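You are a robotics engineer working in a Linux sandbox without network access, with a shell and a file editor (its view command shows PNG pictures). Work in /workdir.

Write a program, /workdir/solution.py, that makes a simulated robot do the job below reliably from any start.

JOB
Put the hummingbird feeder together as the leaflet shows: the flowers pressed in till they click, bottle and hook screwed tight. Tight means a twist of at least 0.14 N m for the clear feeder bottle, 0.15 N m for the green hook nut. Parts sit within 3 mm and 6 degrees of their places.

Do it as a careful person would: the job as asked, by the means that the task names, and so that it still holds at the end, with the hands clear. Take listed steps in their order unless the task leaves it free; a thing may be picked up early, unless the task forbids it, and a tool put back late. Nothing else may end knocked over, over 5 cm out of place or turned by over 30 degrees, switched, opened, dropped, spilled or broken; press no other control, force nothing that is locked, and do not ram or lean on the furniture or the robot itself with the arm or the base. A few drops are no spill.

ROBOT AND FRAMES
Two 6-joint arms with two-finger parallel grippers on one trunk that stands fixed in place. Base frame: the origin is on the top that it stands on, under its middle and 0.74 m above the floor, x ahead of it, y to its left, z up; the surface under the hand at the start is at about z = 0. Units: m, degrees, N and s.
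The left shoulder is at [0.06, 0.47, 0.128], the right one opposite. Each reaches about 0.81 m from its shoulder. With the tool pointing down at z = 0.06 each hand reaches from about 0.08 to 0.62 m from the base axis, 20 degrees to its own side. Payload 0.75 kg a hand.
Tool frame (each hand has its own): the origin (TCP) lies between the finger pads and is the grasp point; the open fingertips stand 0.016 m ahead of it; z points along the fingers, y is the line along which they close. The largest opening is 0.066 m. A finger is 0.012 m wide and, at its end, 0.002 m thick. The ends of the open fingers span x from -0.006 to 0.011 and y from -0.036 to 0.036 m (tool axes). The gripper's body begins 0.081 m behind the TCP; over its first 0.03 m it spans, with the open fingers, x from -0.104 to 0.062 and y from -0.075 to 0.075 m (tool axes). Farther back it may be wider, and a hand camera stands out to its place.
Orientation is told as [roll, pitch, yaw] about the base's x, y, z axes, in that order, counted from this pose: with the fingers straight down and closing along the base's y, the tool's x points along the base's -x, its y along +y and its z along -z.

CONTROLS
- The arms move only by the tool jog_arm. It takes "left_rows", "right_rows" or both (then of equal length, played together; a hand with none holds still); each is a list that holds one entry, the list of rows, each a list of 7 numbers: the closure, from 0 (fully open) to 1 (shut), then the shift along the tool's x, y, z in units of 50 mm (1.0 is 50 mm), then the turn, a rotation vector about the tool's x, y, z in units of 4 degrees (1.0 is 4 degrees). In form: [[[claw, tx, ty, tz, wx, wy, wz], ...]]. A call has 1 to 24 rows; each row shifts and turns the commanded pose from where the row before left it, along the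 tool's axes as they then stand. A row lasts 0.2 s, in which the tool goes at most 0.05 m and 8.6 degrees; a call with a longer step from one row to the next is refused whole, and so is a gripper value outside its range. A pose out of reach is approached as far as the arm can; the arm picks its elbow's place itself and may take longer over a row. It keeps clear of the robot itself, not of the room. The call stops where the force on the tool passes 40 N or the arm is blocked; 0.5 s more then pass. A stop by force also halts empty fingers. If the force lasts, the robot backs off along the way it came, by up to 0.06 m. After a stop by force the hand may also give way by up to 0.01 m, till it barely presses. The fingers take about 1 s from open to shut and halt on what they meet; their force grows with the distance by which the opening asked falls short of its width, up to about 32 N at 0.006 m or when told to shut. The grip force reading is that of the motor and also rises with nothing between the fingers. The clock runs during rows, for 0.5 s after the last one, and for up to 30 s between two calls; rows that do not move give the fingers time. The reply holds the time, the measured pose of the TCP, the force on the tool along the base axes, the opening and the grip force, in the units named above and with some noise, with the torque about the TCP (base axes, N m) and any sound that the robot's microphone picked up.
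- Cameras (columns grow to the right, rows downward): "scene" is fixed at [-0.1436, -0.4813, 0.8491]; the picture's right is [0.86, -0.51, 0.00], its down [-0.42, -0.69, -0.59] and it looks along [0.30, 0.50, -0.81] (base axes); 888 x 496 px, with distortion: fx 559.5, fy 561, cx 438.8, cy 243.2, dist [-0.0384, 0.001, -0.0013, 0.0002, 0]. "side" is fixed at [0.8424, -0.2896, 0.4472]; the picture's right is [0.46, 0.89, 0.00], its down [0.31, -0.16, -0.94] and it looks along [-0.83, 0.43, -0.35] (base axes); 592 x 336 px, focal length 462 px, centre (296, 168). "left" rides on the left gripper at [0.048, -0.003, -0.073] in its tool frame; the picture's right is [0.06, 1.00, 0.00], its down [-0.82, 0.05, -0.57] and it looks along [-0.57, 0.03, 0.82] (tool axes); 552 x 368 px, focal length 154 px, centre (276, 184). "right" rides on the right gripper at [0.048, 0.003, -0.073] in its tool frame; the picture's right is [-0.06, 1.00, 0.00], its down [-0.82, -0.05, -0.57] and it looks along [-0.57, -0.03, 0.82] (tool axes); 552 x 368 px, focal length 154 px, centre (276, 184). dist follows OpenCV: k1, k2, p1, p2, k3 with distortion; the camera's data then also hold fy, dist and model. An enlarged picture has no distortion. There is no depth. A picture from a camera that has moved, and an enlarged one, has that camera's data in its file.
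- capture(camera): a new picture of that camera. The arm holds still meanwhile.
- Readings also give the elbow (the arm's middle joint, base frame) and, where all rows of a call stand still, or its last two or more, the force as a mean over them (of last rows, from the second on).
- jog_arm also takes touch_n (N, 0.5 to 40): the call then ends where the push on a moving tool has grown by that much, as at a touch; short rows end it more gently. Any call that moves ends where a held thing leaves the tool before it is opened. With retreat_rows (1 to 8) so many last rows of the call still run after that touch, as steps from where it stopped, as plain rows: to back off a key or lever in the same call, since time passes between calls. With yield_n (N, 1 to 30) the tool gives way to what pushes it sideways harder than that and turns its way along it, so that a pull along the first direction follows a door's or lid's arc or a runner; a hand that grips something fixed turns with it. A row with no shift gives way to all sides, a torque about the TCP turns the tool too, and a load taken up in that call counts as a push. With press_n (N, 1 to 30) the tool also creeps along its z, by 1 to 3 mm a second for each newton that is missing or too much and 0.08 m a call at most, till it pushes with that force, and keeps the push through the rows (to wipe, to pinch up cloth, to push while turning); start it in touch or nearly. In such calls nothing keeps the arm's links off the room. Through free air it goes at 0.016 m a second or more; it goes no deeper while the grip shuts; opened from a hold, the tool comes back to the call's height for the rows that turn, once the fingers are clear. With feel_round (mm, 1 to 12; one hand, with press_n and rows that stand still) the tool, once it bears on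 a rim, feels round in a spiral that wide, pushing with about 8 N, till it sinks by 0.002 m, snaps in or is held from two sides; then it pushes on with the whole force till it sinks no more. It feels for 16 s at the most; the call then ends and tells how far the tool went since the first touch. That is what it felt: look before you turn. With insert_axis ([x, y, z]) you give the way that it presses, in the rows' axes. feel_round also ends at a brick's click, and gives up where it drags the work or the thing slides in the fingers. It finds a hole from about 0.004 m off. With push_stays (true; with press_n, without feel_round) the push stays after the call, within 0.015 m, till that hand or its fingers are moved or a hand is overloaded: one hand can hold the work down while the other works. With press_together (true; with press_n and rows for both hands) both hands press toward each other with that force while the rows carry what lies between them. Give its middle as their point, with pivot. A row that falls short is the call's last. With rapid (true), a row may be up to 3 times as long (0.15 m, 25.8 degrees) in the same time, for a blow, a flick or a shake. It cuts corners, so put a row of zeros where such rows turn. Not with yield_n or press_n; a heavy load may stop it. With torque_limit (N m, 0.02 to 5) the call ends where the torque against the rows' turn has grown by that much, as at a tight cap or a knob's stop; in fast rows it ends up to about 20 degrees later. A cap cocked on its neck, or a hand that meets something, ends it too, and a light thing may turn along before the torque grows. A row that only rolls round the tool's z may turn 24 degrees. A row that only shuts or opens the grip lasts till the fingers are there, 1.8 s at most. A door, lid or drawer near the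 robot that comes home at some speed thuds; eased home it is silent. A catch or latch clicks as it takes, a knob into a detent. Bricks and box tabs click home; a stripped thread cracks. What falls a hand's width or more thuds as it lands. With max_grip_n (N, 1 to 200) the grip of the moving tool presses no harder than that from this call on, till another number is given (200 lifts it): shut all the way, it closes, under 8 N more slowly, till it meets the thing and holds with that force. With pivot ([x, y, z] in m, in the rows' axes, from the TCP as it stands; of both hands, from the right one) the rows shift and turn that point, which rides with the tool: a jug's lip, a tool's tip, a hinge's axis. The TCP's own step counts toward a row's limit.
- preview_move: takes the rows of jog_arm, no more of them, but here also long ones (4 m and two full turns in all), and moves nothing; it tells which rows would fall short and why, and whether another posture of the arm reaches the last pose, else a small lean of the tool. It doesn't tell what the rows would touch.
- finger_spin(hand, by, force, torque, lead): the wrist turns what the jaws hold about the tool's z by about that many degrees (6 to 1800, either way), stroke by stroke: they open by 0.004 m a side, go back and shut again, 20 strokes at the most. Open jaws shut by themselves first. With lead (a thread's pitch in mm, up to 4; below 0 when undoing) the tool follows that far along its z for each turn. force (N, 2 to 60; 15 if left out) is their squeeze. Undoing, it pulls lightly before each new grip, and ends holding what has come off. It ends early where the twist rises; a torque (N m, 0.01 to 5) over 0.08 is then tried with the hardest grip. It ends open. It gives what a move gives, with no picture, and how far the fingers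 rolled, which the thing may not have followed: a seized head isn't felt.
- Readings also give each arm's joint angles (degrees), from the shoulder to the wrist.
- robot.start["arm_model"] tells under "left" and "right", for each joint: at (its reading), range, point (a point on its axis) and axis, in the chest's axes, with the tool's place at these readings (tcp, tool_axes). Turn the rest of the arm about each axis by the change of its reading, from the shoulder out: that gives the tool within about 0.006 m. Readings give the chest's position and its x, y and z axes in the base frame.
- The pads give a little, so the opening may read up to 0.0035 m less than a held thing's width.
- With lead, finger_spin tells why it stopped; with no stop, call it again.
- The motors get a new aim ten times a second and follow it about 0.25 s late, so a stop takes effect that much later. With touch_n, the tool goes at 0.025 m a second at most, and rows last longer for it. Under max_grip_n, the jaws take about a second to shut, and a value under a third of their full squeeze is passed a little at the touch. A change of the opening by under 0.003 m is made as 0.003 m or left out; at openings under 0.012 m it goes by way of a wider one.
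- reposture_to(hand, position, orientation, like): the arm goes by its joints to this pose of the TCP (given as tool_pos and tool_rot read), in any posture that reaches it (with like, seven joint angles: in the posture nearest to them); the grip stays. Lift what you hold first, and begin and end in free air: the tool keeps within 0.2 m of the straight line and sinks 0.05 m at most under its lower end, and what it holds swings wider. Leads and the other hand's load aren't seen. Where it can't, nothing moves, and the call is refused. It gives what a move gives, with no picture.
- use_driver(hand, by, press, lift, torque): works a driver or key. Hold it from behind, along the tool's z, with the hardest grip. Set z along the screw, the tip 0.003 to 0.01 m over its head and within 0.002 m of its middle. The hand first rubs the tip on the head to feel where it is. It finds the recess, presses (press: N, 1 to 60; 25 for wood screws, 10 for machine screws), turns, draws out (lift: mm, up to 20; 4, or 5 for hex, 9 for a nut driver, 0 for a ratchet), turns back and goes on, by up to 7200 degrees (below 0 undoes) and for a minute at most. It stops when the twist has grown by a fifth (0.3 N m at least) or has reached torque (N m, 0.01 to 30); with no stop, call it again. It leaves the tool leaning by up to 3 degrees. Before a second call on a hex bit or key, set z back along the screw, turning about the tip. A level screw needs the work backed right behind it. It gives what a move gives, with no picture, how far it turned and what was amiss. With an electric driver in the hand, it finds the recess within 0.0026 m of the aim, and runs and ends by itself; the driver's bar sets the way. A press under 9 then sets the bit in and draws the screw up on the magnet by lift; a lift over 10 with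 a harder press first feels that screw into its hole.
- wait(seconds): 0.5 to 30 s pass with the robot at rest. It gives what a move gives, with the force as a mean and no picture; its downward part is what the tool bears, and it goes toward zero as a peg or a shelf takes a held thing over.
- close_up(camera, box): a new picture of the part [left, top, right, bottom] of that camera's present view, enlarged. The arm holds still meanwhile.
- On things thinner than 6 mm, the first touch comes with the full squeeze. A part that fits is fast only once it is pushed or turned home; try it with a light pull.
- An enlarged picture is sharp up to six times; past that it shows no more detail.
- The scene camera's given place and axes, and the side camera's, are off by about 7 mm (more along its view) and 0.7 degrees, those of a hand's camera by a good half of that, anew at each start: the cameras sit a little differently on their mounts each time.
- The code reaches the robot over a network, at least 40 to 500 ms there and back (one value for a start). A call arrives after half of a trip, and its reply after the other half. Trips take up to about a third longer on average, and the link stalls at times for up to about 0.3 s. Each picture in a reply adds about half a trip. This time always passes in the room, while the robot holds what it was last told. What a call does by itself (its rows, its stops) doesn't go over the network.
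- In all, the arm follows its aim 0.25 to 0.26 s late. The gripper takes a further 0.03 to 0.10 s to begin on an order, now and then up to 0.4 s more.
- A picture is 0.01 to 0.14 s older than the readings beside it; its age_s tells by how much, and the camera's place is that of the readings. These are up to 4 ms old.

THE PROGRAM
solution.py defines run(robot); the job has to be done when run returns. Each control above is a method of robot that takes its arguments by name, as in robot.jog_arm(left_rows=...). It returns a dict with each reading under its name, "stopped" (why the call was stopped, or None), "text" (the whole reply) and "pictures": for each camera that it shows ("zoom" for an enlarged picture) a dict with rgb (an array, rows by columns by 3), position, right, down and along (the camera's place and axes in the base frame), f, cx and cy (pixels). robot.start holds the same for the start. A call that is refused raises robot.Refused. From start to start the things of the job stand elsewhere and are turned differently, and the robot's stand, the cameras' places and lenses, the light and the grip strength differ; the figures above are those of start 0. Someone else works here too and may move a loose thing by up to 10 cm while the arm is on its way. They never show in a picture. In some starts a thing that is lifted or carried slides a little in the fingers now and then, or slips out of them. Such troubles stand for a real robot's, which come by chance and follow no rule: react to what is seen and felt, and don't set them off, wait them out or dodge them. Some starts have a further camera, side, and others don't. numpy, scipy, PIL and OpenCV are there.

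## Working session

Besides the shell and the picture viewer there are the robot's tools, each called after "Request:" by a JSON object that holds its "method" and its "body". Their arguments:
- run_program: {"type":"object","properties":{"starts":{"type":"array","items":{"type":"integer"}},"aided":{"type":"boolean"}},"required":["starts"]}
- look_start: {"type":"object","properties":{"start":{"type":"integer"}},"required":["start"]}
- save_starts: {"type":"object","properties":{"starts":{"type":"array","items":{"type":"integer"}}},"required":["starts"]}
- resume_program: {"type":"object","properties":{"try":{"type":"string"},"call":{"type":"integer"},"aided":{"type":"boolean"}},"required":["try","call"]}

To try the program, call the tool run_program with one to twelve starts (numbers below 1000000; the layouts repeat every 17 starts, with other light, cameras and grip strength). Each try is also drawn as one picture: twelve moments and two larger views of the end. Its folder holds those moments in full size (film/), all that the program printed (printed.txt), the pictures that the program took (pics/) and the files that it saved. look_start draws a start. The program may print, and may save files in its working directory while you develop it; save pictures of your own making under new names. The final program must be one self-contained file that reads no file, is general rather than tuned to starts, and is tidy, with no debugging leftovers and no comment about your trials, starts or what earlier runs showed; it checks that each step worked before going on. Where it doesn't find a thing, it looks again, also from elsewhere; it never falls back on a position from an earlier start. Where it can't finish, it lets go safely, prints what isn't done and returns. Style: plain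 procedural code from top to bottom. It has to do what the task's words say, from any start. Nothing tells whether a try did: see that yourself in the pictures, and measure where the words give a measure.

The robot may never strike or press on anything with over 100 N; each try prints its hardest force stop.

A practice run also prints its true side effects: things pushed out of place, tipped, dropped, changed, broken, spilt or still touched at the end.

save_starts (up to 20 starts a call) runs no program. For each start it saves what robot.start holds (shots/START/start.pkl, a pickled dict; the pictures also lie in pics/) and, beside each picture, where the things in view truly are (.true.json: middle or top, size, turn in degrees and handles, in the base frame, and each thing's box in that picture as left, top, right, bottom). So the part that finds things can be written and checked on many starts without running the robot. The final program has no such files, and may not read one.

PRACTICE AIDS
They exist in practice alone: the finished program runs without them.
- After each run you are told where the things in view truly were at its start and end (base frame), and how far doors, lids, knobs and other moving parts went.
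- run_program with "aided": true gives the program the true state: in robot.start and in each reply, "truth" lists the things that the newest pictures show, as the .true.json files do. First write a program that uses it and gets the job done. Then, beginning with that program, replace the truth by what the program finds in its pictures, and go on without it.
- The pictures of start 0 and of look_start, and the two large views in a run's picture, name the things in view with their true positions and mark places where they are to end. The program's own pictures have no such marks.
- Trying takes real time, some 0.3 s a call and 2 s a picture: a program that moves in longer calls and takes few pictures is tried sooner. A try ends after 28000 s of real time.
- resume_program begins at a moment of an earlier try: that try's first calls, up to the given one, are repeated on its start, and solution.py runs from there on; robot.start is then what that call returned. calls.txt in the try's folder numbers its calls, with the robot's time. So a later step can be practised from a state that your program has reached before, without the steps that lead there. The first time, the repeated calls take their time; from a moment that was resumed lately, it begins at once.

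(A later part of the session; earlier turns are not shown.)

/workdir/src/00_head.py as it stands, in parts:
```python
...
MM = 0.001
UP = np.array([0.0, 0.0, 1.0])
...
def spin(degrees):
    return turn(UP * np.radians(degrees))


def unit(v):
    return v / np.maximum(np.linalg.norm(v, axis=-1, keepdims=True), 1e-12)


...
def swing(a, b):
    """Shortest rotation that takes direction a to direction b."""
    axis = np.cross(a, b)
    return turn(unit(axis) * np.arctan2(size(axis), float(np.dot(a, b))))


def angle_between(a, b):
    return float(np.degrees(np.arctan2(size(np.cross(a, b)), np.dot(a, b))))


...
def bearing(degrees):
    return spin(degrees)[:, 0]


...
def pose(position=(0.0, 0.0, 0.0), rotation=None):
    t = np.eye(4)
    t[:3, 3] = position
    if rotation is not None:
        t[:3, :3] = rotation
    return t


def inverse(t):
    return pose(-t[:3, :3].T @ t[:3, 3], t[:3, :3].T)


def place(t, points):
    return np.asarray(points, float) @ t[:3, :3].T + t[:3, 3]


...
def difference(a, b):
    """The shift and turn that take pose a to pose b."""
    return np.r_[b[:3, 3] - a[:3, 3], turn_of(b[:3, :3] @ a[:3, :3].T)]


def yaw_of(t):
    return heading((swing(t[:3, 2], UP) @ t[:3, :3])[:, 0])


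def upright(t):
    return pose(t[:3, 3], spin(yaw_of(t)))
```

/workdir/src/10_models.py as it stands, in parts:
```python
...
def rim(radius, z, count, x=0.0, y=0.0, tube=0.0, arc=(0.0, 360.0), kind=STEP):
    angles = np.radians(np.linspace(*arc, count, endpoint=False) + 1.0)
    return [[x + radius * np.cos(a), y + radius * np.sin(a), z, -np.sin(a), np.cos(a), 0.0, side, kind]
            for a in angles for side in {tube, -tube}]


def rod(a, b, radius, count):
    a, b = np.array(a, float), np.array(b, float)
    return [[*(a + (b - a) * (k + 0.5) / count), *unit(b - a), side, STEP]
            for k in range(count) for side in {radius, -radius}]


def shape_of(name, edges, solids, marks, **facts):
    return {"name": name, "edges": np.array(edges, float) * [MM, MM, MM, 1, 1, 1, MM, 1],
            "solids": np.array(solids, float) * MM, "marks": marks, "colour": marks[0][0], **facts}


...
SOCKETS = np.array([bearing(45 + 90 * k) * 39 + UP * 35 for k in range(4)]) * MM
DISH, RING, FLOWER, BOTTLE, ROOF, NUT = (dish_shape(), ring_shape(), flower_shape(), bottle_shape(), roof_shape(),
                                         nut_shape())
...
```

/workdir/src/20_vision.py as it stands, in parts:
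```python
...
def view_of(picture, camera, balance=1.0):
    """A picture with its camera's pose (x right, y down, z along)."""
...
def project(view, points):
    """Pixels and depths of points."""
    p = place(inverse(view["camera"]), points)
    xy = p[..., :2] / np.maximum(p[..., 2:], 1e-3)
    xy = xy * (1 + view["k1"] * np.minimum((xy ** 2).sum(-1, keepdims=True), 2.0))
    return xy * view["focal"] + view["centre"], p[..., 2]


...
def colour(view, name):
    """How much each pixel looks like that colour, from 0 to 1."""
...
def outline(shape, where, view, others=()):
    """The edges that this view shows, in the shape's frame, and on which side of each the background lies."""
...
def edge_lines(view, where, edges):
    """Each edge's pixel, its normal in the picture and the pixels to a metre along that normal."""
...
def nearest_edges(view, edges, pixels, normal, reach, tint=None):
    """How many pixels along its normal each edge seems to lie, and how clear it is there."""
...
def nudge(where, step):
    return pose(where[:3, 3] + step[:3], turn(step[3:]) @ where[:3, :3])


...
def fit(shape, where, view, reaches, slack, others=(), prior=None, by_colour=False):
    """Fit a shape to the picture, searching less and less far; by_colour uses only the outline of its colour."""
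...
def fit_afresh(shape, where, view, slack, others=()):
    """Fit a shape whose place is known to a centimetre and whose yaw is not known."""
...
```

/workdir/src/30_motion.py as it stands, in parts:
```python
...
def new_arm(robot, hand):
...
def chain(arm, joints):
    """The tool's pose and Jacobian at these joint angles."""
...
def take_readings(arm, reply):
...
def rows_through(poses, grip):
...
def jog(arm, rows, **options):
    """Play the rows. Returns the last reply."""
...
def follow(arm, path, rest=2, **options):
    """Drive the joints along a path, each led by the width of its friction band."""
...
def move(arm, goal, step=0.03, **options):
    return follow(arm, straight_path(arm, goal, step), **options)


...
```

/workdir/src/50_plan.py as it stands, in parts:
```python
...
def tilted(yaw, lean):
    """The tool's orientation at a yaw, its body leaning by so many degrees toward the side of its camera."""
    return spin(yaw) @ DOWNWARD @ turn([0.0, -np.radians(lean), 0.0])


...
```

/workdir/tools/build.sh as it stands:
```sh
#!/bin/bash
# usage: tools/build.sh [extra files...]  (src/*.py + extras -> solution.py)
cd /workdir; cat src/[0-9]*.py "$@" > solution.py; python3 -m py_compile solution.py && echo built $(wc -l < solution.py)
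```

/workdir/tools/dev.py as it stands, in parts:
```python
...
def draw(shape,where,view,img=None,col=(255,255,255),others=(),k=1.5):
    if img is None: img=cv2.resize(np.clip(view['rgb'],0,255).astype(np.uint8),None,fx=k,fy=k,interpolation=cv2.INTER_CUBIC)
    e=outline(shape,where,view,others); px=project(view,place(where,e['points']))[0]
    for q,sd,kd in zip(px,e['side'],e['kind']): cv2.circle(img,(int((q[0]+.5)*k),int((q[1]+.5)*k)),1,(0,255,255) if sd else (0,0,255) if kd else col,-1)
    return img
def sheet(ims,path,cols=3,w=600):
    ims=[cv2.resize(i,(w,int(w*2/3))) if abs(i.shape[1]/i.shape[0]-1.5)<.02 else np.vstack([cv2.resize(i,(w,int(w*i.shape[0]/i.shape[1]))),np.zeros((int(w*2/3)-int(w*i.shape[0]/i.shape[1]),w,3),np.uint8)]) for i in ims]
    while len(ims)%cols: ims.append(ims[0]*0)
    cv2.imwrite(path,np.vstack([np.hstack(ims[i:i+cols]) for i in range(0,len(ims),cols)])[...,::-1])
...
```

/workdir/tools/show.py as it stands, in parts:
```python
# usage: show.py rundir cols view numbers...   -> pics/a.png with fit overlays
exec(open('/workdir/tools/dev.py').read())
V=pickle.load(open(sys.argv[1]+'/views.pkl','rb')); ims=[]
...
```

Request:
{"method": "resume_program", "body": {"try": "008_start0", "call": 215, "aided": true}}

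```text
start 0: the program ran to its end; ended at 480 s after 69 calls; force stops 0; side effects: feeder flower is still touched; picture: runs/009_start0/film.png
truly, at the start (base frame, m): red feeder dish middle [0.17, 0.014, 0.02], turned -99.0 degrees; green perch ring middle [0.043, 0.22, 0.006], turned -77.0 degrees; red feeder roof middle [0.229, 0.209, 0.017], turned -92.0 degrees; yellow feeder flower middle [0.016, -0.122, 0.019], turned -85.0 degrees; yellow feeder flower middle [0.021, -0.182, 0.019], turned -85.0 degrees; yellow feeder flower middle [0.075, -0.117, 0.019], turned -85.0 degrees; yellow feeder flower middle [0.08, -0.177, 0.019], turned -85.0 degrees; clear feeder bottle middle [0.057, -0.248, 0.086], turned -85.0 degrees; green hook nut middle [0.15, -0.093, 0.026], turned -113.0 degrees; leaflet middle [0.449, 0.256, 0.133], turned -80.0 degrees; drying board middle [0.051, -0.183, 0.009], turned -85.0 degrees
truly, at the end (base frame, m): red feeder dish middle [0.14, -0.003, 0.02], turned -98.0 degrees; green perch ring middle [0.14, -0.003, 0.012], turned -97.0 degrees; red feeder roof middle [0.229, 0.209, 0.017], turned -92.0 degrees; yellow feeder flower middle [0.171, 0.019, 0.036], turned -112.0 degrees; yellow feeder flower middle [0.116, 0.028, 0.036], turned -169.0 degrees; yellow feeder flower middle [0.13, -0.047, 0.035], turned -35.0 degrees; yellow feeder flower middle [0.109, -0.028, 0.036], turned -80.0 degrees; clear feeder bottle middle [0.056, -0.247, 0.086], turned -85.0 degrees; green hook nut middle [0.15, -0.097, 0.026], turned -110.0 degrees; drying board middle [0.051, -0.182, 0.009], turned -85.0 degrees; leaflet middle [0.449, 0.256, 0.133], turned -80.0 degrees
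.64 -0.33]
wait [-0.01 -0.11  0.9 ] [-0.   -0.06 -0.08  0.    0.13 -0.01] [-0.12 -0.72 -0.09 -0.02  0.37 -0.08] [ 0.78  4.38 -0.45]
wait [ 0.   -0.28  1.39] [-0.01 -0.2   0.09  0.    0.01 -0.02] [-0.12 -0.72 -0.09 -0.02  0.37 -0.08] [ 0.86  3.84 -0.35]
wait [ 0.13 -0.3   1.67] [ 0.02 -0.21  0.05 -0.1   0.06  0.02] [-0.12 -0.72 -0.09 -0.02  0.37 -0.08] [ 0.76  3.68 -0.18]
wait [ 0.23 -0.2   2.07] [ 0.01 -0.19 -0.05 -0.1   0.15  0.01] [-0.12 -0.72 -0.09 -0.02  0.37 -0.08] [ 0.66  3.55 -0.33]
shoulder column [-0.01 -0.03 -0.52]
down [ 0.08  0.34 -2.08] [-0.04  0.15  0.13  0.1  -0.29 -0.03] [-0.06  0.68 -0.21 -0.2   0.37  0.04] [-0.42 -2.11  0.23]
down [ 0.5   1.69 -4.08] [-0.06  0.47 -0.04  0.1  -0.53 -0.04] [-0.05  0.71  0.11  0.    0.25  0.  ] [-0.52 -0.14  0.97]
down [ 0.62  1.99 -7.27] [-0.06  0.75  0.08  0.09 -0.83 -0.01] [-0.04  0.75 -0.09  0.01  0.3  -0.03] [ 0.23 -1.19  0.74]
down [  0.74   2.81 -10.26] [-0.06  1.06  0.1   0.09 -1.17  0.02] [-0.05  0.72 -0.05  0.01  0.34 -0.03] [-0.04 -0.66  0.62]
down [  1.07   3.77 -12.87] [-0.07  1.31  0.17  0.08 -1.58  0.04] [-0.04  0.78 -0.08  0.01  0.37 -0.01] [-0.09 -0.49  1.22]
down [  0.94   4.06 -15.73] [-0.09  1.66  0.1   0.18 -1.66 -0.08] [-0.02  0.68  0.05 -0.1   0.09  0.12] [-0.43 -1.49  0.19]
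down [  0.51   3.71 -20.87] [-0.09  2.13  0.25  0.28 -1.88 -0.05] [-0.02  0.56 -0.14 -0.09  0.22 -0.03] [-0.85 -3.05  0.31]
down [  0.13   3.75 -25.58] [-0.13  2.77  0.    0.48 -1.79 -0.1 ] [ 0.02  0.38  0.21 -0.2  -0.1   0.05] [-0.65 -3.78  0.17]
down [ -0.6    3.39 -30.62] [-0.1   3.25  0.13  0.57 -1.98 -0.04] [-0.01  0.55 -0.06 -0.09  0.2  -0.06] [-0.49 -3.34  0.16]
down [ -0.86   3.59 -35.15] [-0.14  3.77  0.07  0.77 -2.15 -0.1 ] [ 0.04  0.51  0.03 -0.2   0.17  0.06] [-1.21 -3.73 -0.04]
up [ -1.03   3.86 -34.66] [-0.08  3.8  -0.09  0.67 -2.02 -0.02] [-0.03 -1.07  0.17  0.1  -0.13 -0.08] [ 0.19  0.72 -1.43]
up [ -1.03   4.17 -33.97] [-0.07  3.75 -0.13  0.67 -2.03 -0.02] [-0.03 -1.07  0.1  -0.    0.    0.  ] [ 0.59  2.04 -1.39]
up [ -0.94   4.79 -32.38] [-0.07  3.74 -0.41  0.67 -1.83 -0.04] [-0.03 -1.07  0.31 -0.   -0.2   0.02] [-0.14  0.21 -1.72]
down [ -0.88   4.65 -35.82] [-0.12  4.15 -0.49  0.77 -1.86  0.01] [ 0.01  0.77  0.17 -0.1   0.03 -0.05] [-0.71 -4.57  0.41]
down [ -0.8    5.   -35.82] [-0.16  4.14 -0.48  0.87 -1.97 -0.05] [ 0.06  1.07  0.04 -0.1   0.11  0.06] [-0.36 -2.48  7.37]
down [ -0.71   5.21 -35.52] [-0.17  4.17 -0.59  0.88 -1.89 -0.16] [ 0.06  1.07  0.13 -0.   -0.08  0.11] [-0.8  -6.35  6.24]
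```

```bash
cd /workdir && head -12 runs/009_start0/printed.txt; python3 - <<'EOF'
exec(open('tools/dev.py').read())
O=pickle.load(open('runs/009_start0/shots.pkl','rb'))
ims=[o['pic']['rgb'] for o in O]
sheet(ims,'pics/a.png',5,360)
EOF
```

```text
0 16.656981397988925
1 0.0
2 119.65314034801648
3 77.07484131013112
4 61.16405161728438
wait [-0.  -0.   0.3] [ 0.   -0.01 -0.04  0.    0.05 -0.  ] [-0.12 -0.72 -0.09 -0.02  0.37 -0.08] [ 0.92  4.86 -0.33]
wait [-0.01 -0.1   0.6 ] [-0.   -0.04 -0.04  0.    0.08 -0.01] [-0.12 -0.72 -0.09 -0.02  0.37 -0.08] [ 0.75  4.64 -0.33]
wait [-0.01 -0.11  0.9 ] [-0.   -0.06 -0.08  0.    0.13 -0.01] [-0.12 -0.72 -0.09 -0.02  0.37 -0.08] [ 0.78  4.38 -0.45]
wait [ 0.   -0.28  1.39] [-0.01 -0.2   0.09  0.    0.01 -0.02] [-0.12 -0.72 -0.09 -0.02  0.37 -0.08] [ 0.86  3.84 -0.35]
wait [ 0.13 -0.3   1.67] [ 0.02 -0.21  0.05 -0.1   0.06  0.02] [-0.12 -0.72 -0.09 -0.02  0.37 -0.08] [ 0.76  3.68 -0.18]
wait [ 0.23 -0.2   2.07] [ 0.01 -0.19 -0.05 -0.1   0.15  0.01] [-0.12 -0.72 -0.09 -0.02  0.37 -0.08] [ 0.66  3.55 -0.33]
shoulder column [-0.01 -0.03 -0.52]
```

View /workdir/pics/a.png

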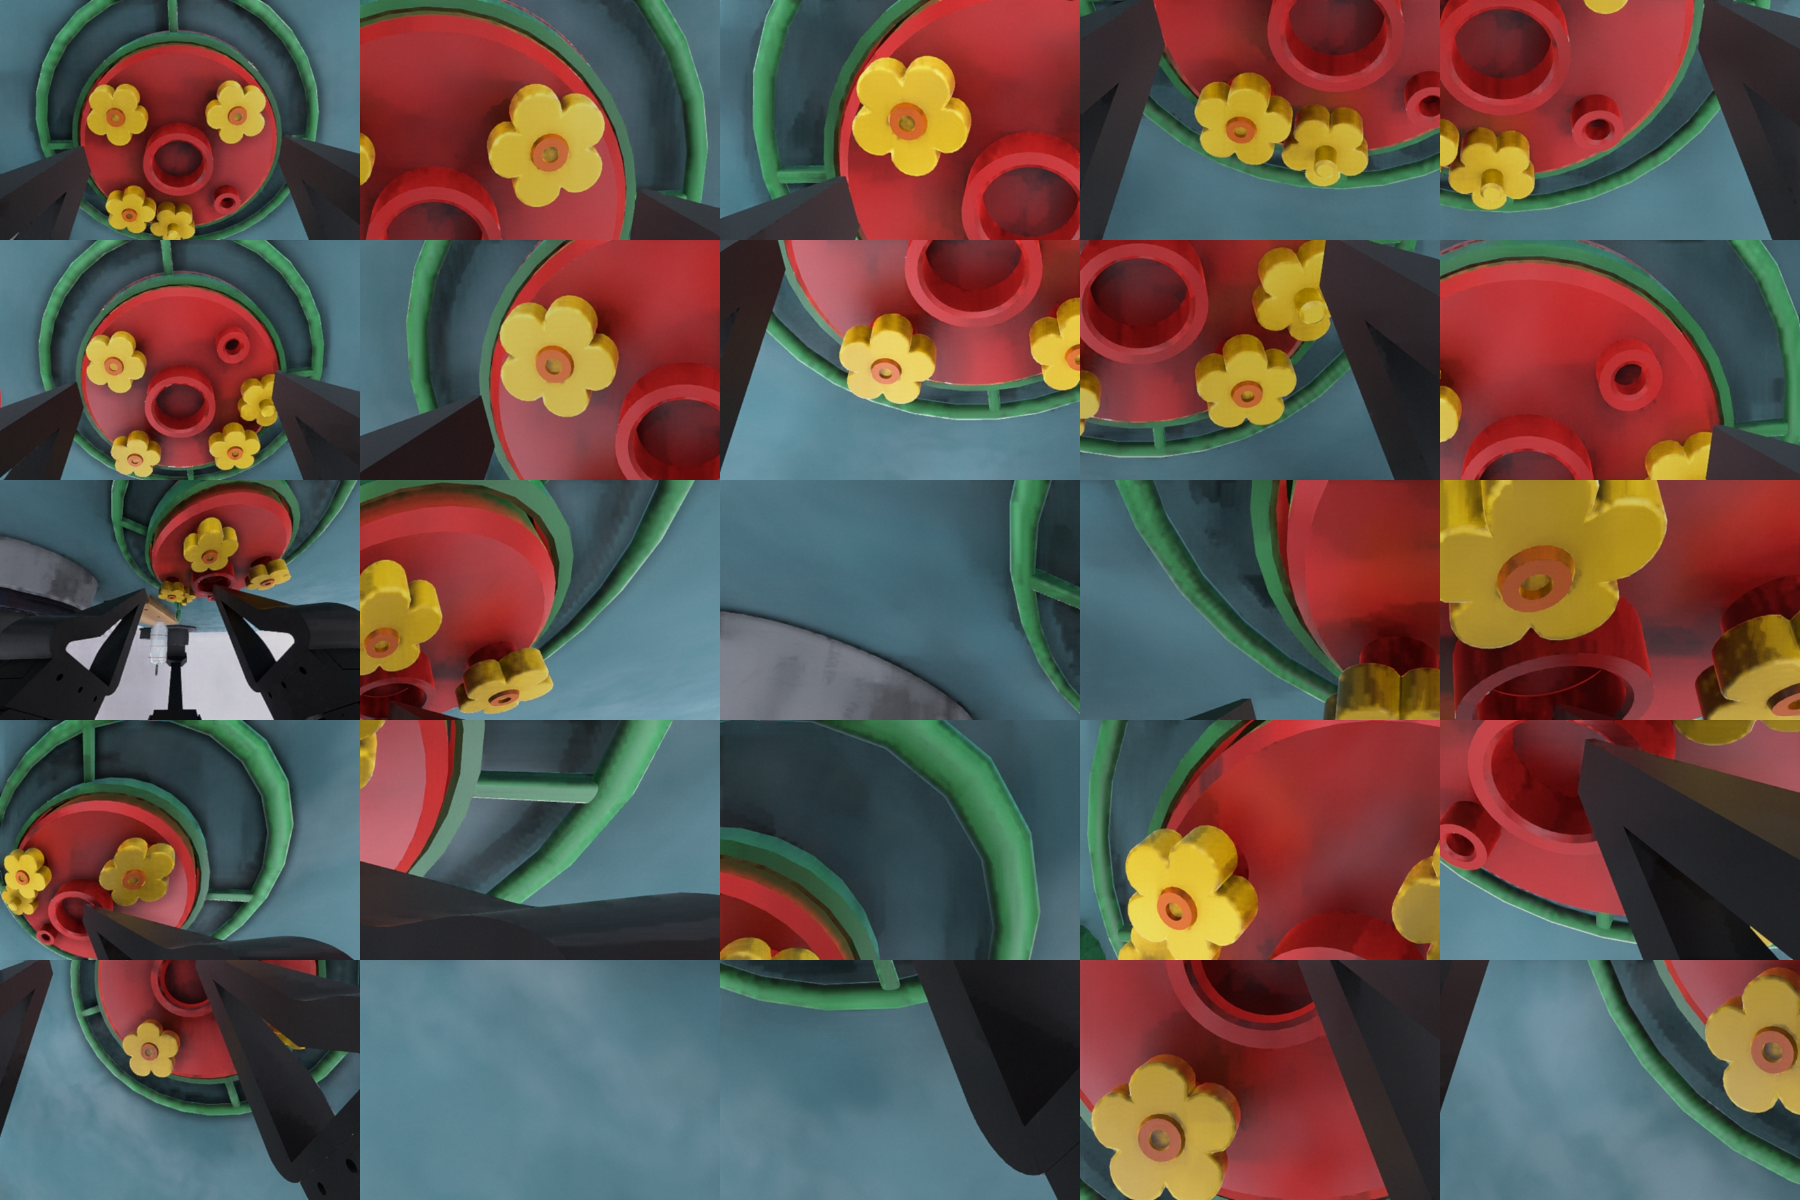

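```bash
cd /workdir && python3 - <<'EOF'
exec(open('tools/dev.py').read())
O=pickle.load(open('runs/009_start0/shots.pkl','rb'))
a=O[3]['pic']['rgb'][100:300,160:460]; b=O[8]['pic']['rgb'][30:270,150:510]; c=O[11]['pic']['rgb'][100:368,0:402]; d=O[14]['pic']['rgb']
ims=[cv2.resize(x,(900,600),interpolation=cv2.INTER_CUBIC) for x in (a,b,c,d)]
sheet(ims,'pics/a.png',2,850)
EOF
```

```text
(no output)
```

View /workdir/pics/a.png

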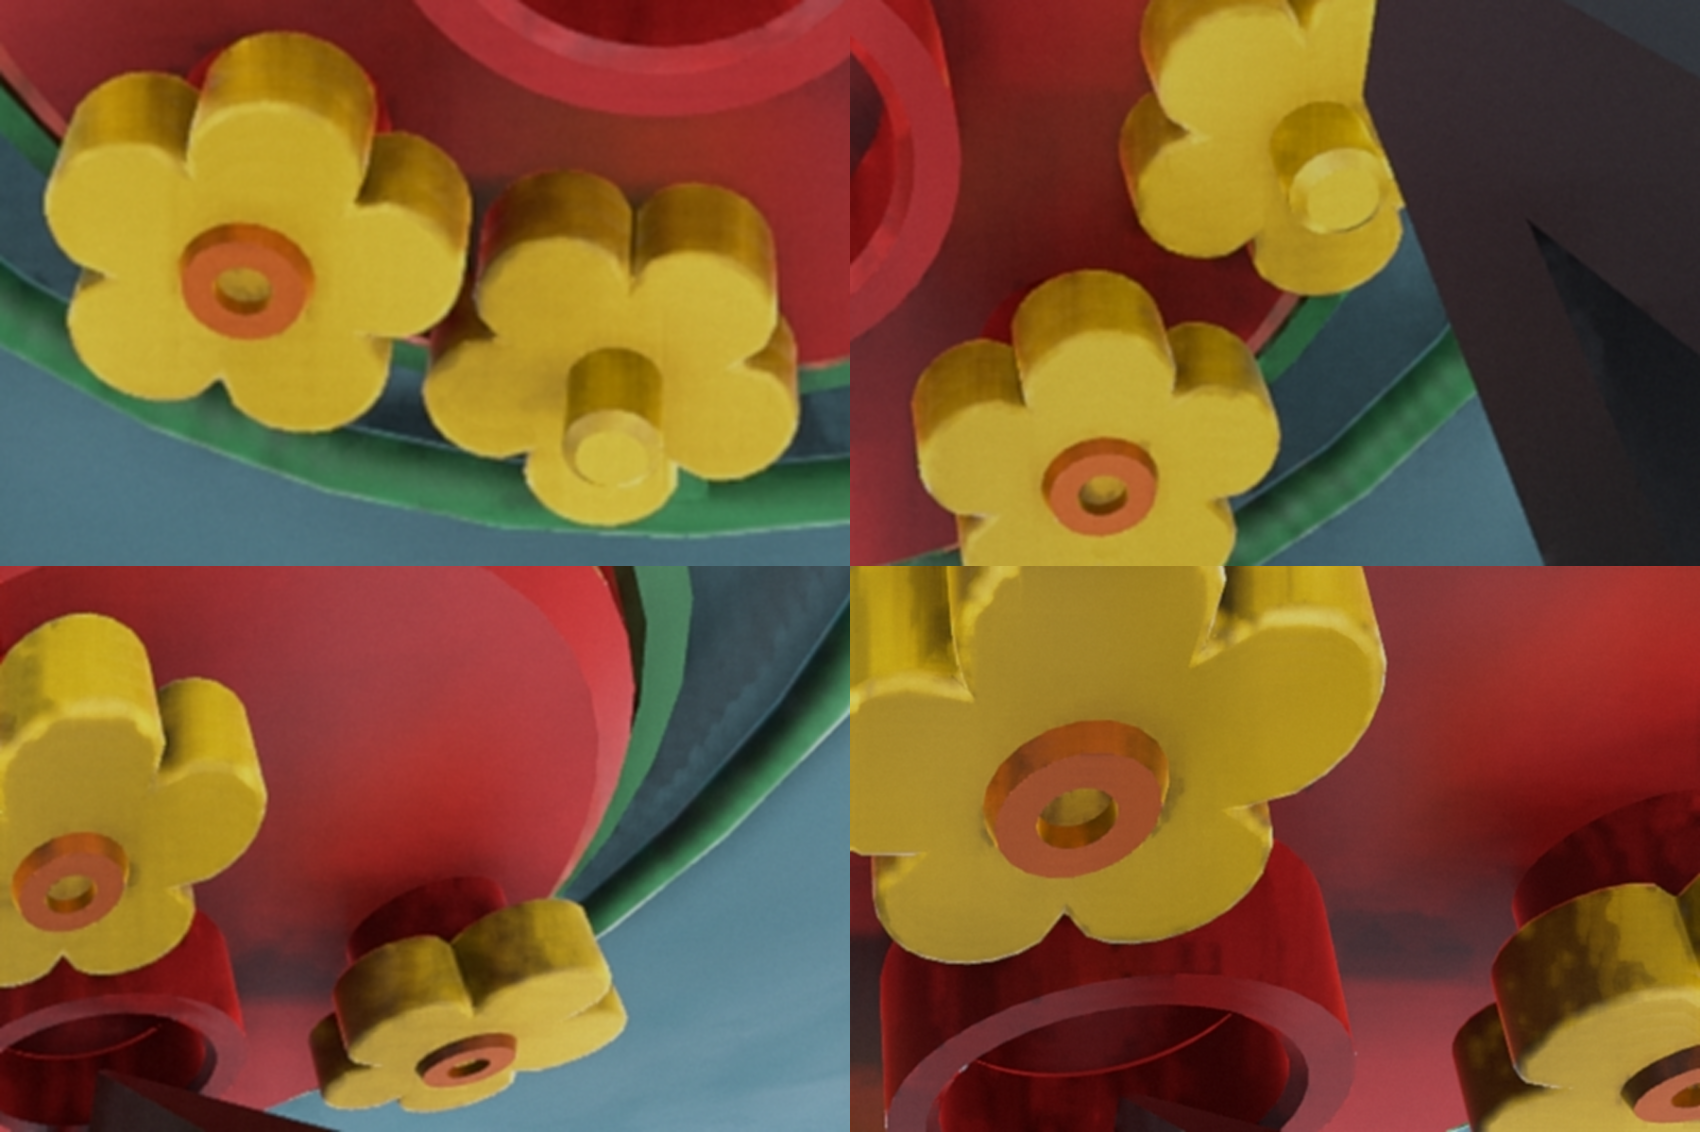

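```bash
cd /workdir && cat > tools/dims.py <<'EOF'
# calibrate(make, params, free, items=[dict(view, where, slack, prior, others)])
exec(open('/workdir/tools/dev.py').read())
from scipy.spatial import cKDTree
def all_points(shape, where, view):
    eye = place(inverse(where), view["camera"][:3, 3]); middle, along, offset, kind = np.split(shape["edges"], [3, 6, 7], axis=1)
    return middle + offset * unit(np.cross(along, middle - eye))
def calibrate(make, p, free, items, rounds=10, reach0=1.5):
    p = dict(p); n = len(free)
    for it in range(rounds):
        m = make(p); H = np.zeros((n, n)); g = np.zeros(n); reach = reach0 if it < rounds // 2 else 0.8
        for e in items:
            v, sl = e['view'], e['slack']
            w, sh = fit(m, e['where'], v, [reach], sl, e.get('others', ()), prior=e['prior']); e['where'] = w; e['share'] = sh
            E = outline(m, w, v, e.get('others', ()))
            if len(E['points']) < 20: continue
            idx = cKDTree(all_points(m, w, v)).query(E['points'])[1]
            px, nr, sc = edge_lines(v, w, E); gap, cl = nearest_edges(v, E, px, nr, reach * MM * sc)
            Jp = np.stack([((project(v, place(nudge(w, d * 1e-5), E['points']))[0] - px) * nr).sum(1) for d in np.eye(6)], 1) / 1e-5
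            Jm = np.array([((project(v, place(w, all_points(make({**p, k: p[k] + .01}), w, v)[idx]))[0] - px) * nr).sum(1) / .01 for k in free]).T
            sp = np.maximum(.35 * reach * MM * sc, .7); W = .1 * cl / (1 + (gap / sp) ** 2) ** 2 / sp ** 2
            st = 1 / np.r_[sl[:3], np.radians(sl[3:])] ** 2
            A = Jp.T @ (Jp * W[:, None]) + np.diag(st); B = Jp.T @ (Jm * W[:, None])
            H += Jm.T @ (Jm * W[:, None]) - B.T @ np.linalg.solve(A, B); g += Jm.T @ (gap * W) - B.T @ np.linalg.solve(A, Jp.T @ (gap * W) + st * difference(w, e['prior']))
        d = np.linalg.solve(H + np.eye(n) * .5, g)
        for k, x in zip(free, d): p[k] += 1.2 * x
    print({k: round(float(x), 2) for k, x in p.items()}); print('sd', np.sqrt(np.diag(np.linalg.inv(H + np.eye(n) * 1e-3))))
    return p
def stored_view(e):
    v = view_of(e['pic'], e['camera'], e['balance'])
    if 'hidden' in e: v['hidden'] = np.unpackbits(e['hidden']).reshape(v['hidden'].shape).astype(np.float32)
    else: v['hidden'] = cv2.dilate(cv2.morphologyEx(colour(v, 'dark'), cv2.MORPH_OPEN, np.ones((15, 15))), np.ones((7, 7)))
    return v
EOF
cat > /tmp/cf.py <<'EOF'
exec(open('/workdir/tools/dims.py').read())
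def make(p):
    edges = rim(p['ro'], p['zo'], 24) + rim(p['ri'], p['zo'], 12) + rim(p['rb'], p['zt'], 24)
    solids = [(0, 0, 8, p['zo'], p['ro'], p['ri']), (0, 0, 8, p['zt'], 8.5, -1)]
    for angle in range(0, 360, 72):
        x, y, _ = bearing(angle) * p['d']; arc = (angle - 90, angle + 90)
        edges += rim(p['r'], p['zs'], 18, x, y, arc=arc) + rim(p['r'], p['zb'], 18, x, y, arc=arc) + rod((x, y, 8), (x, y, 14.5), p['r'], 4)
        solids.append((x, y, p['zb'], p['zs'], p['r'], -1))
    return {**FLOWER, **shape_of('flower', edges, solids, FLOWER['marks'])}
P = dict(ro=4.0, zo=17.5, ri=1.8, rb=4.4, zt=16, d=8.5, r=5.5, zs=15, zb=8)
O = pickle.load(open('runs/009_start0/shots.pkl', 'rb')); items = []
for tag in (0, 1):
    v = stored_view(O[tag * 5]); d0 = O[tag*5]['dish']
    oth=lambda d:[(RING, d @ pose(UP*.006))] + [(FLOWER, d @ pose(s - UP * .008)) for s in SOCKETS[:3]]
    d, sh = fit_afresh(DISH, upright(d0), v, (.02, .02, .01, 3, 3, 20)); d = d @ pose(rotation=spin(90 * round((yaw_of(d0) - yaw_of(d)) / 90)))
    d, sh = fit(DISH, d, v, (1.5, 1, .8), (.02, .02, .01, 3, 3, 20), oth(d)); print('dish', sh, d[:3, 3] * 1e3, angle_between(d[:3, 2], UP))
    for k in range(3):
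        z = stored_view(O[tag * 5 + 1 + k]); seat = d @ pose(SOCKETS[k] - UP * .008); sl = (.0003, .0003, .0001, .3, .3, 20)
        w, sh = fit_afresh(make(P), seat, z, (.003, .003, .0001, .3, .3, 20))
        w0, sh0 = fit(FLOWER, w, z, (2, 1, .8), (.01, .01, .01, .3, .3, 20))
        print(tag, k, sh, 'fixed-z offset', (inverse(seat) @ w)[:3, 3] * 1e3, 'old model free', (inverse(seat) @ w0)[:3, 3] * 1e3)
        items.append(dict(view=z, where=w, slack=sl, prior=pose(seat[:3, 3], swing(w[:3, 2], seat[:3, 2]) @ w[:3, :3]), seat=seat))
p = calibrate(make, P, list(P), items)
for e in items:
    w, sh = fit(make(p), e['where'], e['view'], (1.5, 1), (.01, .01, .01, .3, .3, 20), prior=e['prior']); print(round(e['share'], 2), (inverse(e['seat']) @ e['where'])[:3, 3] * 1e3, 'free', (inverse(e['seat']) @ w)[:3, 3] * 1e3)
sheet([draw(make(p), e['where'], e['view']) for e in items], 'pics/a.png', 3, 600)
EOF
python3 /tmp/cf.py
```

```text
dish 0.26900584795321636 [162.7   40.01  -1.67] 1.1590644172386393
0 0 0.6787330316742082 fixed-z offset [ 5.99 -0.93 -0.1 ] old model free [5.68 0.07 2.91]
0 1 0.1735159817351598 fixed-z offset [ 0.93 -0.17 -0.02] old model free [ 0.63 -0.57 -0.97]
0 2 0.5263157894736842 fixed-z offset [-3.69  7.24  0.01] old model free [-1.75 11.71  6.41]
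dish 0.2803970223325062 [159.94  45.57  -1.9 ] 2.367948298973817
1 0 0.18779342723004694 fixed-z offset [ 0.96 -2.28 -0.05] old model free [ 0.17 -1.72 -2.43]
1 1 0.5265700483091788 fixed-z offset [ 5.68  3.58 -0.22] old model free [10.94  1.28  6.67]
1 2 0.430622009569378 fixed-z offset [-1.06  2.52  0.06] old model free [4.82 2.85 7.49]
{'ro': 4.41, 'zo': 17.03, 'ri': 1.92, 'rb': 4.35, 'zt': 16.93, 'd': 7.54, 'r': 5.83, 'zs': 15.29, 'zb': 7.69}
sd [0.23 0.43 0.3  0.24 0.52 0.29 0.22 0.29 0.46]
0.15 [ 0.01  0.01 -0.  ] free [-0.23  0.77  2.75]
0.12 [ 0.   -0.02  0.  ] free [-0.81 -0.76 -2.99]
0.19 [-0.02 -0.02  0.  ] free [-0.98 -1.82 -2.61]
0.12 [ 0.05  0.01 -0.  ] free [ 1.02 -0.65  0.66]
0.21 [ 0.02  0.07 -0.  ] free [-1.13  0.24 -0.34]
0.35 [-0.02  0.03  0.  ] free [0.54 1.4  0.99]
```

```bash
cd /workdir && cat > /tmp/c2.py <<'EOF'
exec(open('/workdir/tools/dims.py').read())
O = pickle.load(open('runs/009_start0/shots.pkl', 'rb')); ims=[]
for tag in (0, 1):
    v = stored_view(O[tag * 5]); d0 = O[tag*5]['dish']; print(d0[:3,3], yaw_of(d0), v['camera'][:3,3], v['focal'], v['centre'])
    ims.append(draw(DISH,d0,v)); 
    d, sh = fit_afresh(DISH, upright(d0), v, (.02, .02, .01, 3, 3, 20)); print(sh)
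    ims.append(draw(DISH,d,v)); 
sheet(ims,'pics/a.png',2,700)
EOF
python3 /tmp/c2.py
```

```text
[ 0.16  0.04 -0.  ] -1.906952485728218 [0.18 0.12 0.18] [470. 470.] [283.1 303.6]
0.27848101265822783
[ 0.16  0.04 -0.  ] -1.906952485728218 [0.24 0.02 0.18] [470. 470.] [272.5 297.5]
0.2754777070063694
```

View /workdir/pics/a.png

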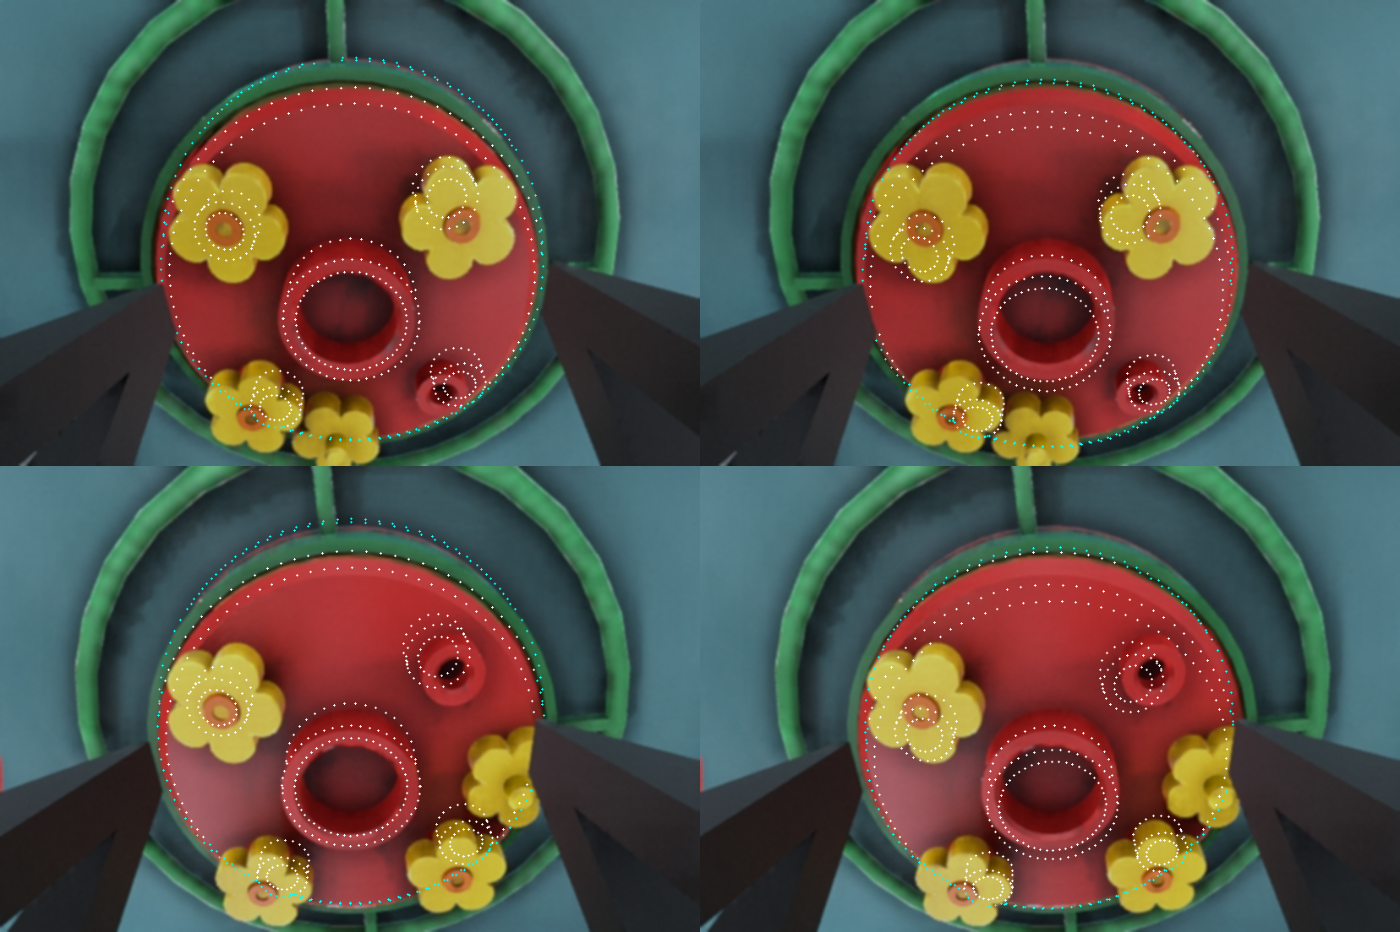

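```bash
cd /workdir
cat > /tmp/x3.py <<'EOF'

import pickle
def run(robot):
    arm = new_arm(robot, 'right'); other = new_arm(robot, 'left')
    move(other, pose((0.2, 0.36, 0.3), tilted(-20, 0)))
    LOG = []
    for goal in (pose((0.17, 0.014, 0.11), tilted(170, 0)), pose((0.16, 0.0, 0.2), tilted(80, 0))):
        move(arm, goal)
        for k in range(3): take_readings(arm, robot.wait(seconds=10))
        aim = arm['joints'].copy()
        def note(r, tag): LOG.append(dict(tag=tag, t=r['clock'], aim=aim.copy(), q=arm['joints'].copy(), read=arm['read'], J=chain(arm, arm['joints'])[1], F=np.array(r['right_ft_force']), Fm=arm['force'], M=arm['moment']))
        for j in (0, 1, 2, 3, 4):
            for d in (0.3, -0.3, 1.5, -1.5, -0.6, 0.6):
                new = aim.copy(); new[j] += np.radians(d)
                r = jog(arm, rows_through([chain(arm, aim)[0], chain(arm, new)[0]], 0.0)); aim = new; note(r, (j, d))
                for s in (0.5, 0.5, 1.0, 2.0) + (4.0, 8.0) * (j < 2):
                    r = robot.wait(seconds=s); take_readings(arm, r); note(r, (j, d))
    pickle.dump(LOG, open('log.pkl', 'wb'))
    print(r['text'])
EOF
tools/build.sh /tmp/x3.py
```

```text
built 1091
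```

Request:
{"method": "run_program", "body": {"starts": [0], "aided": true}}

```text
start 0: the program ran to its end; ended at 964 s after 358 calls; force stops 0; side effects: none; picture: runs/010_start0/film.png
truly, at the start (base frame, m): red feeder dish middle [0.17, 0.014, 0.02], turned -99.0 degrees; green perch ring middle [0.043, 0.22, 0.006], turned -77.0 degrees; red feeder roof middle [0.229, 0.209, 0.017], turned -92.0 degrees; yellow feeder flower middle [0.016, -0.122, 0.019], turned -85.0 degrees; yellow feeder flower middle [0.021, -0.182, 0.019], turned -85.0 degrees; yellow feeder flower middle [0.075, -0.117, 0.019], turned -85.0 degrees; yellow feeder flower middle [0.08, -0.177, 0.019], turned -85.0 degrees; clear feeder bottle middle [0.057, -0.248, 0.086], turned -85.0 degrees; green hook nut middle [0.15, -0.093, 0.026], turned -113.0 degrees; leaflet middle [0.449, 0.256, 0.133], turned -80.0 degrees; drying board middle [0.051, -0.183, 0.009], turned -85.0 degrees
truly, at the end (base frame, m): red feeder dish middle [0.17, 0.014, 0.02], turned -99.0 degrees; green perch ring middle [0.043, 0.22, 0.006], turned -77.0 degrees; red feeder roof middle [0.229, 0.209, 0.017], turned -92.0 degrees; yellow feeder flower middle [0.016, -0.122, 0.019], turned -85.0 degrees; yellow feeder flower middle [0.021, -0.182, 0.019], turned -85.0 degrees; yellow feeder flower middle [0.075, -0.117, 0.019], turned -85.0 degrees; yellow feeder flower middle [0.08, -0.177, 0.019], turned -85.0 degrees; clear feeder bottle middle [0.057, -0.248, 0.086], turned -85.0 degrees; green hook nut middle [0.15, -0.093, 0.026], turned -113.0 degrees; drying board middle [0.051, -0.183, 0.009], turned -85.0 degrees; leaflet middle [0.449, 0.256, 0.133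], turned -80.0 degrees
clock: 963.3
left_tool_pos: [0.1954, 0.3651, 0.3011]
left_tool_rot: [-0.7, -1.0, -19.9]
left_ft_force: [-0.5, 0.3, 0.3]
left_mean force: [-0.19, 0.03, 0.04]
left_moment: [0.01, 0.0, 0.01]
left_width: 0.066
left_grasp_force: 0.0
left_joint angles: [37.3, -34.0, 0.0, 106.4, 0.4, 106.5, 17.5]
left_elbow: [-0.034, 0.5421, 0.41]
right_tool_pos: [0.1593, -0.003, 0.2129]
right_tool_rot: [0.1, -1.5, 80.0]
right_ft_force: [-0.3, 0.3, 0.4]
right_mean force: [0.14, -0.36, -0.23]
right_moment: [-0.02, 0.03, 0.0]
right_width: 0.066
right_grasp_force: 0.0
right_joint angles: [78.0, 23.6, 0.0, 60.1, 0.1, 95.0, -2.0]
right_elbow: [0.0961, -0.299, 0.3789]
chest position: [-0.0001, 0.0, 0.128]
chest axes: [[1.0, 0.0, 0.0], [0.0, 1.0, 0.0], [0.0, 0.0, 1.0]]
```

```bash
cd /workdir && python3 - <<'EOF'
import pickle,numpy as np
import matplotlib; matplotlib.use('Agg')
EOF
python3 - <<'EOF'
import pickle,numpy as np,cv2
np.set_printoptions(precision=2,suppress=True,linewidth=200)
L=pickle.load(open('/workdir/runs/010_start0/log.pkl','rb'))
n=len(L)//2
img=np.full((1500,1700,3),255,np.uint8)
for half in (0,1):
    S=L[half*n:(half+1)*n]
    u=np.degrees([e['aim']-e['q'] for e in S]); tau=np.array([e['J'].T@np.r_[e['F'],e['M']] for e in S]); t=np.array([e['t'] for e in S]); t-=t[0]
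    for j in range(5):
        m=np.array([e['tag'][0]==j for e in S]); k=np.polyfit(u[m,j],tau[m,j],1); print(half,j,'Nm/deg',k,'resid',np.std(tau[m,j]-np.polyval(k,u[m,j])).round(3),'idle sd of u',u[~m,j].std().round(2))
        y0=150+300*j; x0=850*half
        for g in (-1,-.5,0,.5,1): cv2.line(img,(x0,int(y0-g*130)),(x0+840,int(y0-g*130)),(200,200,200) if g else (0,0,0))
        tt=t[m]-t[m][0]; sc=830/tt[-1]
        cv2.polylines(img,[np.int32(np.c_[x0+5+tt*sc,y0-u[m,j]*130])],False,(0,0,255),2)
        cv2.polylines(img,[np.int32(np.c_[x0+5+tt*sc,y0-(tau[m,j]-k[1])/k[0]*130])],False,(0,160,0),1)
        for a,b in zip(tt,u[m,j]): cv2.circle(img,(int(x0+5+a*sc),int(y0-b*130)),3,(0,0,0),-1)
        cv2.putText(img,f'j{j} T={tt[-1]:.0f}s',(x0+10,y0-110),0,.7,(0,0,0),2)
cv2.imwrite('/workdir/pics/a.png',img)
EOF
```

```text
0 0 Nm/deg [-0.45  0.06] resid 0.245 idle sd of u 0.03
0 1 Nm/deg [-0.23 -0.08] resid 0.279 idle sd of u 0.12
0 2 Nm/deg [-1.54  0.45] resid 0.386 idle sd of u 0.15
0 3 Nm/deg [-0.22 -0.03] resid 0.084 idle sd of u 0.08
0 4 Nm/deg [-1.06 -0.16] resid 0.185 idle sd of u 0.14
1 0 Nm/deg [-0.27 -0.05] resid 0.215 idle sd of u 0.04
1 1 Nm/deg [-0.16  0.11] resid 0.324 idle sd of u 0.1
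1 2 Nm/deg [-2.01 -0.25] resid 0.301 idle sd of u 0.18
1 3 Nm/deg [-0.11 -0.  ] resid 0.093 idle sd of u 0.07
1 4 Nm/deg [-0.79 -0.06] resid 0.284 idle sd of u 0.15Traceback (most recent call last):
  File "<stdin>", line 2, in <module>
ModuleNotFoundError: No module named 'matplotlib'
```

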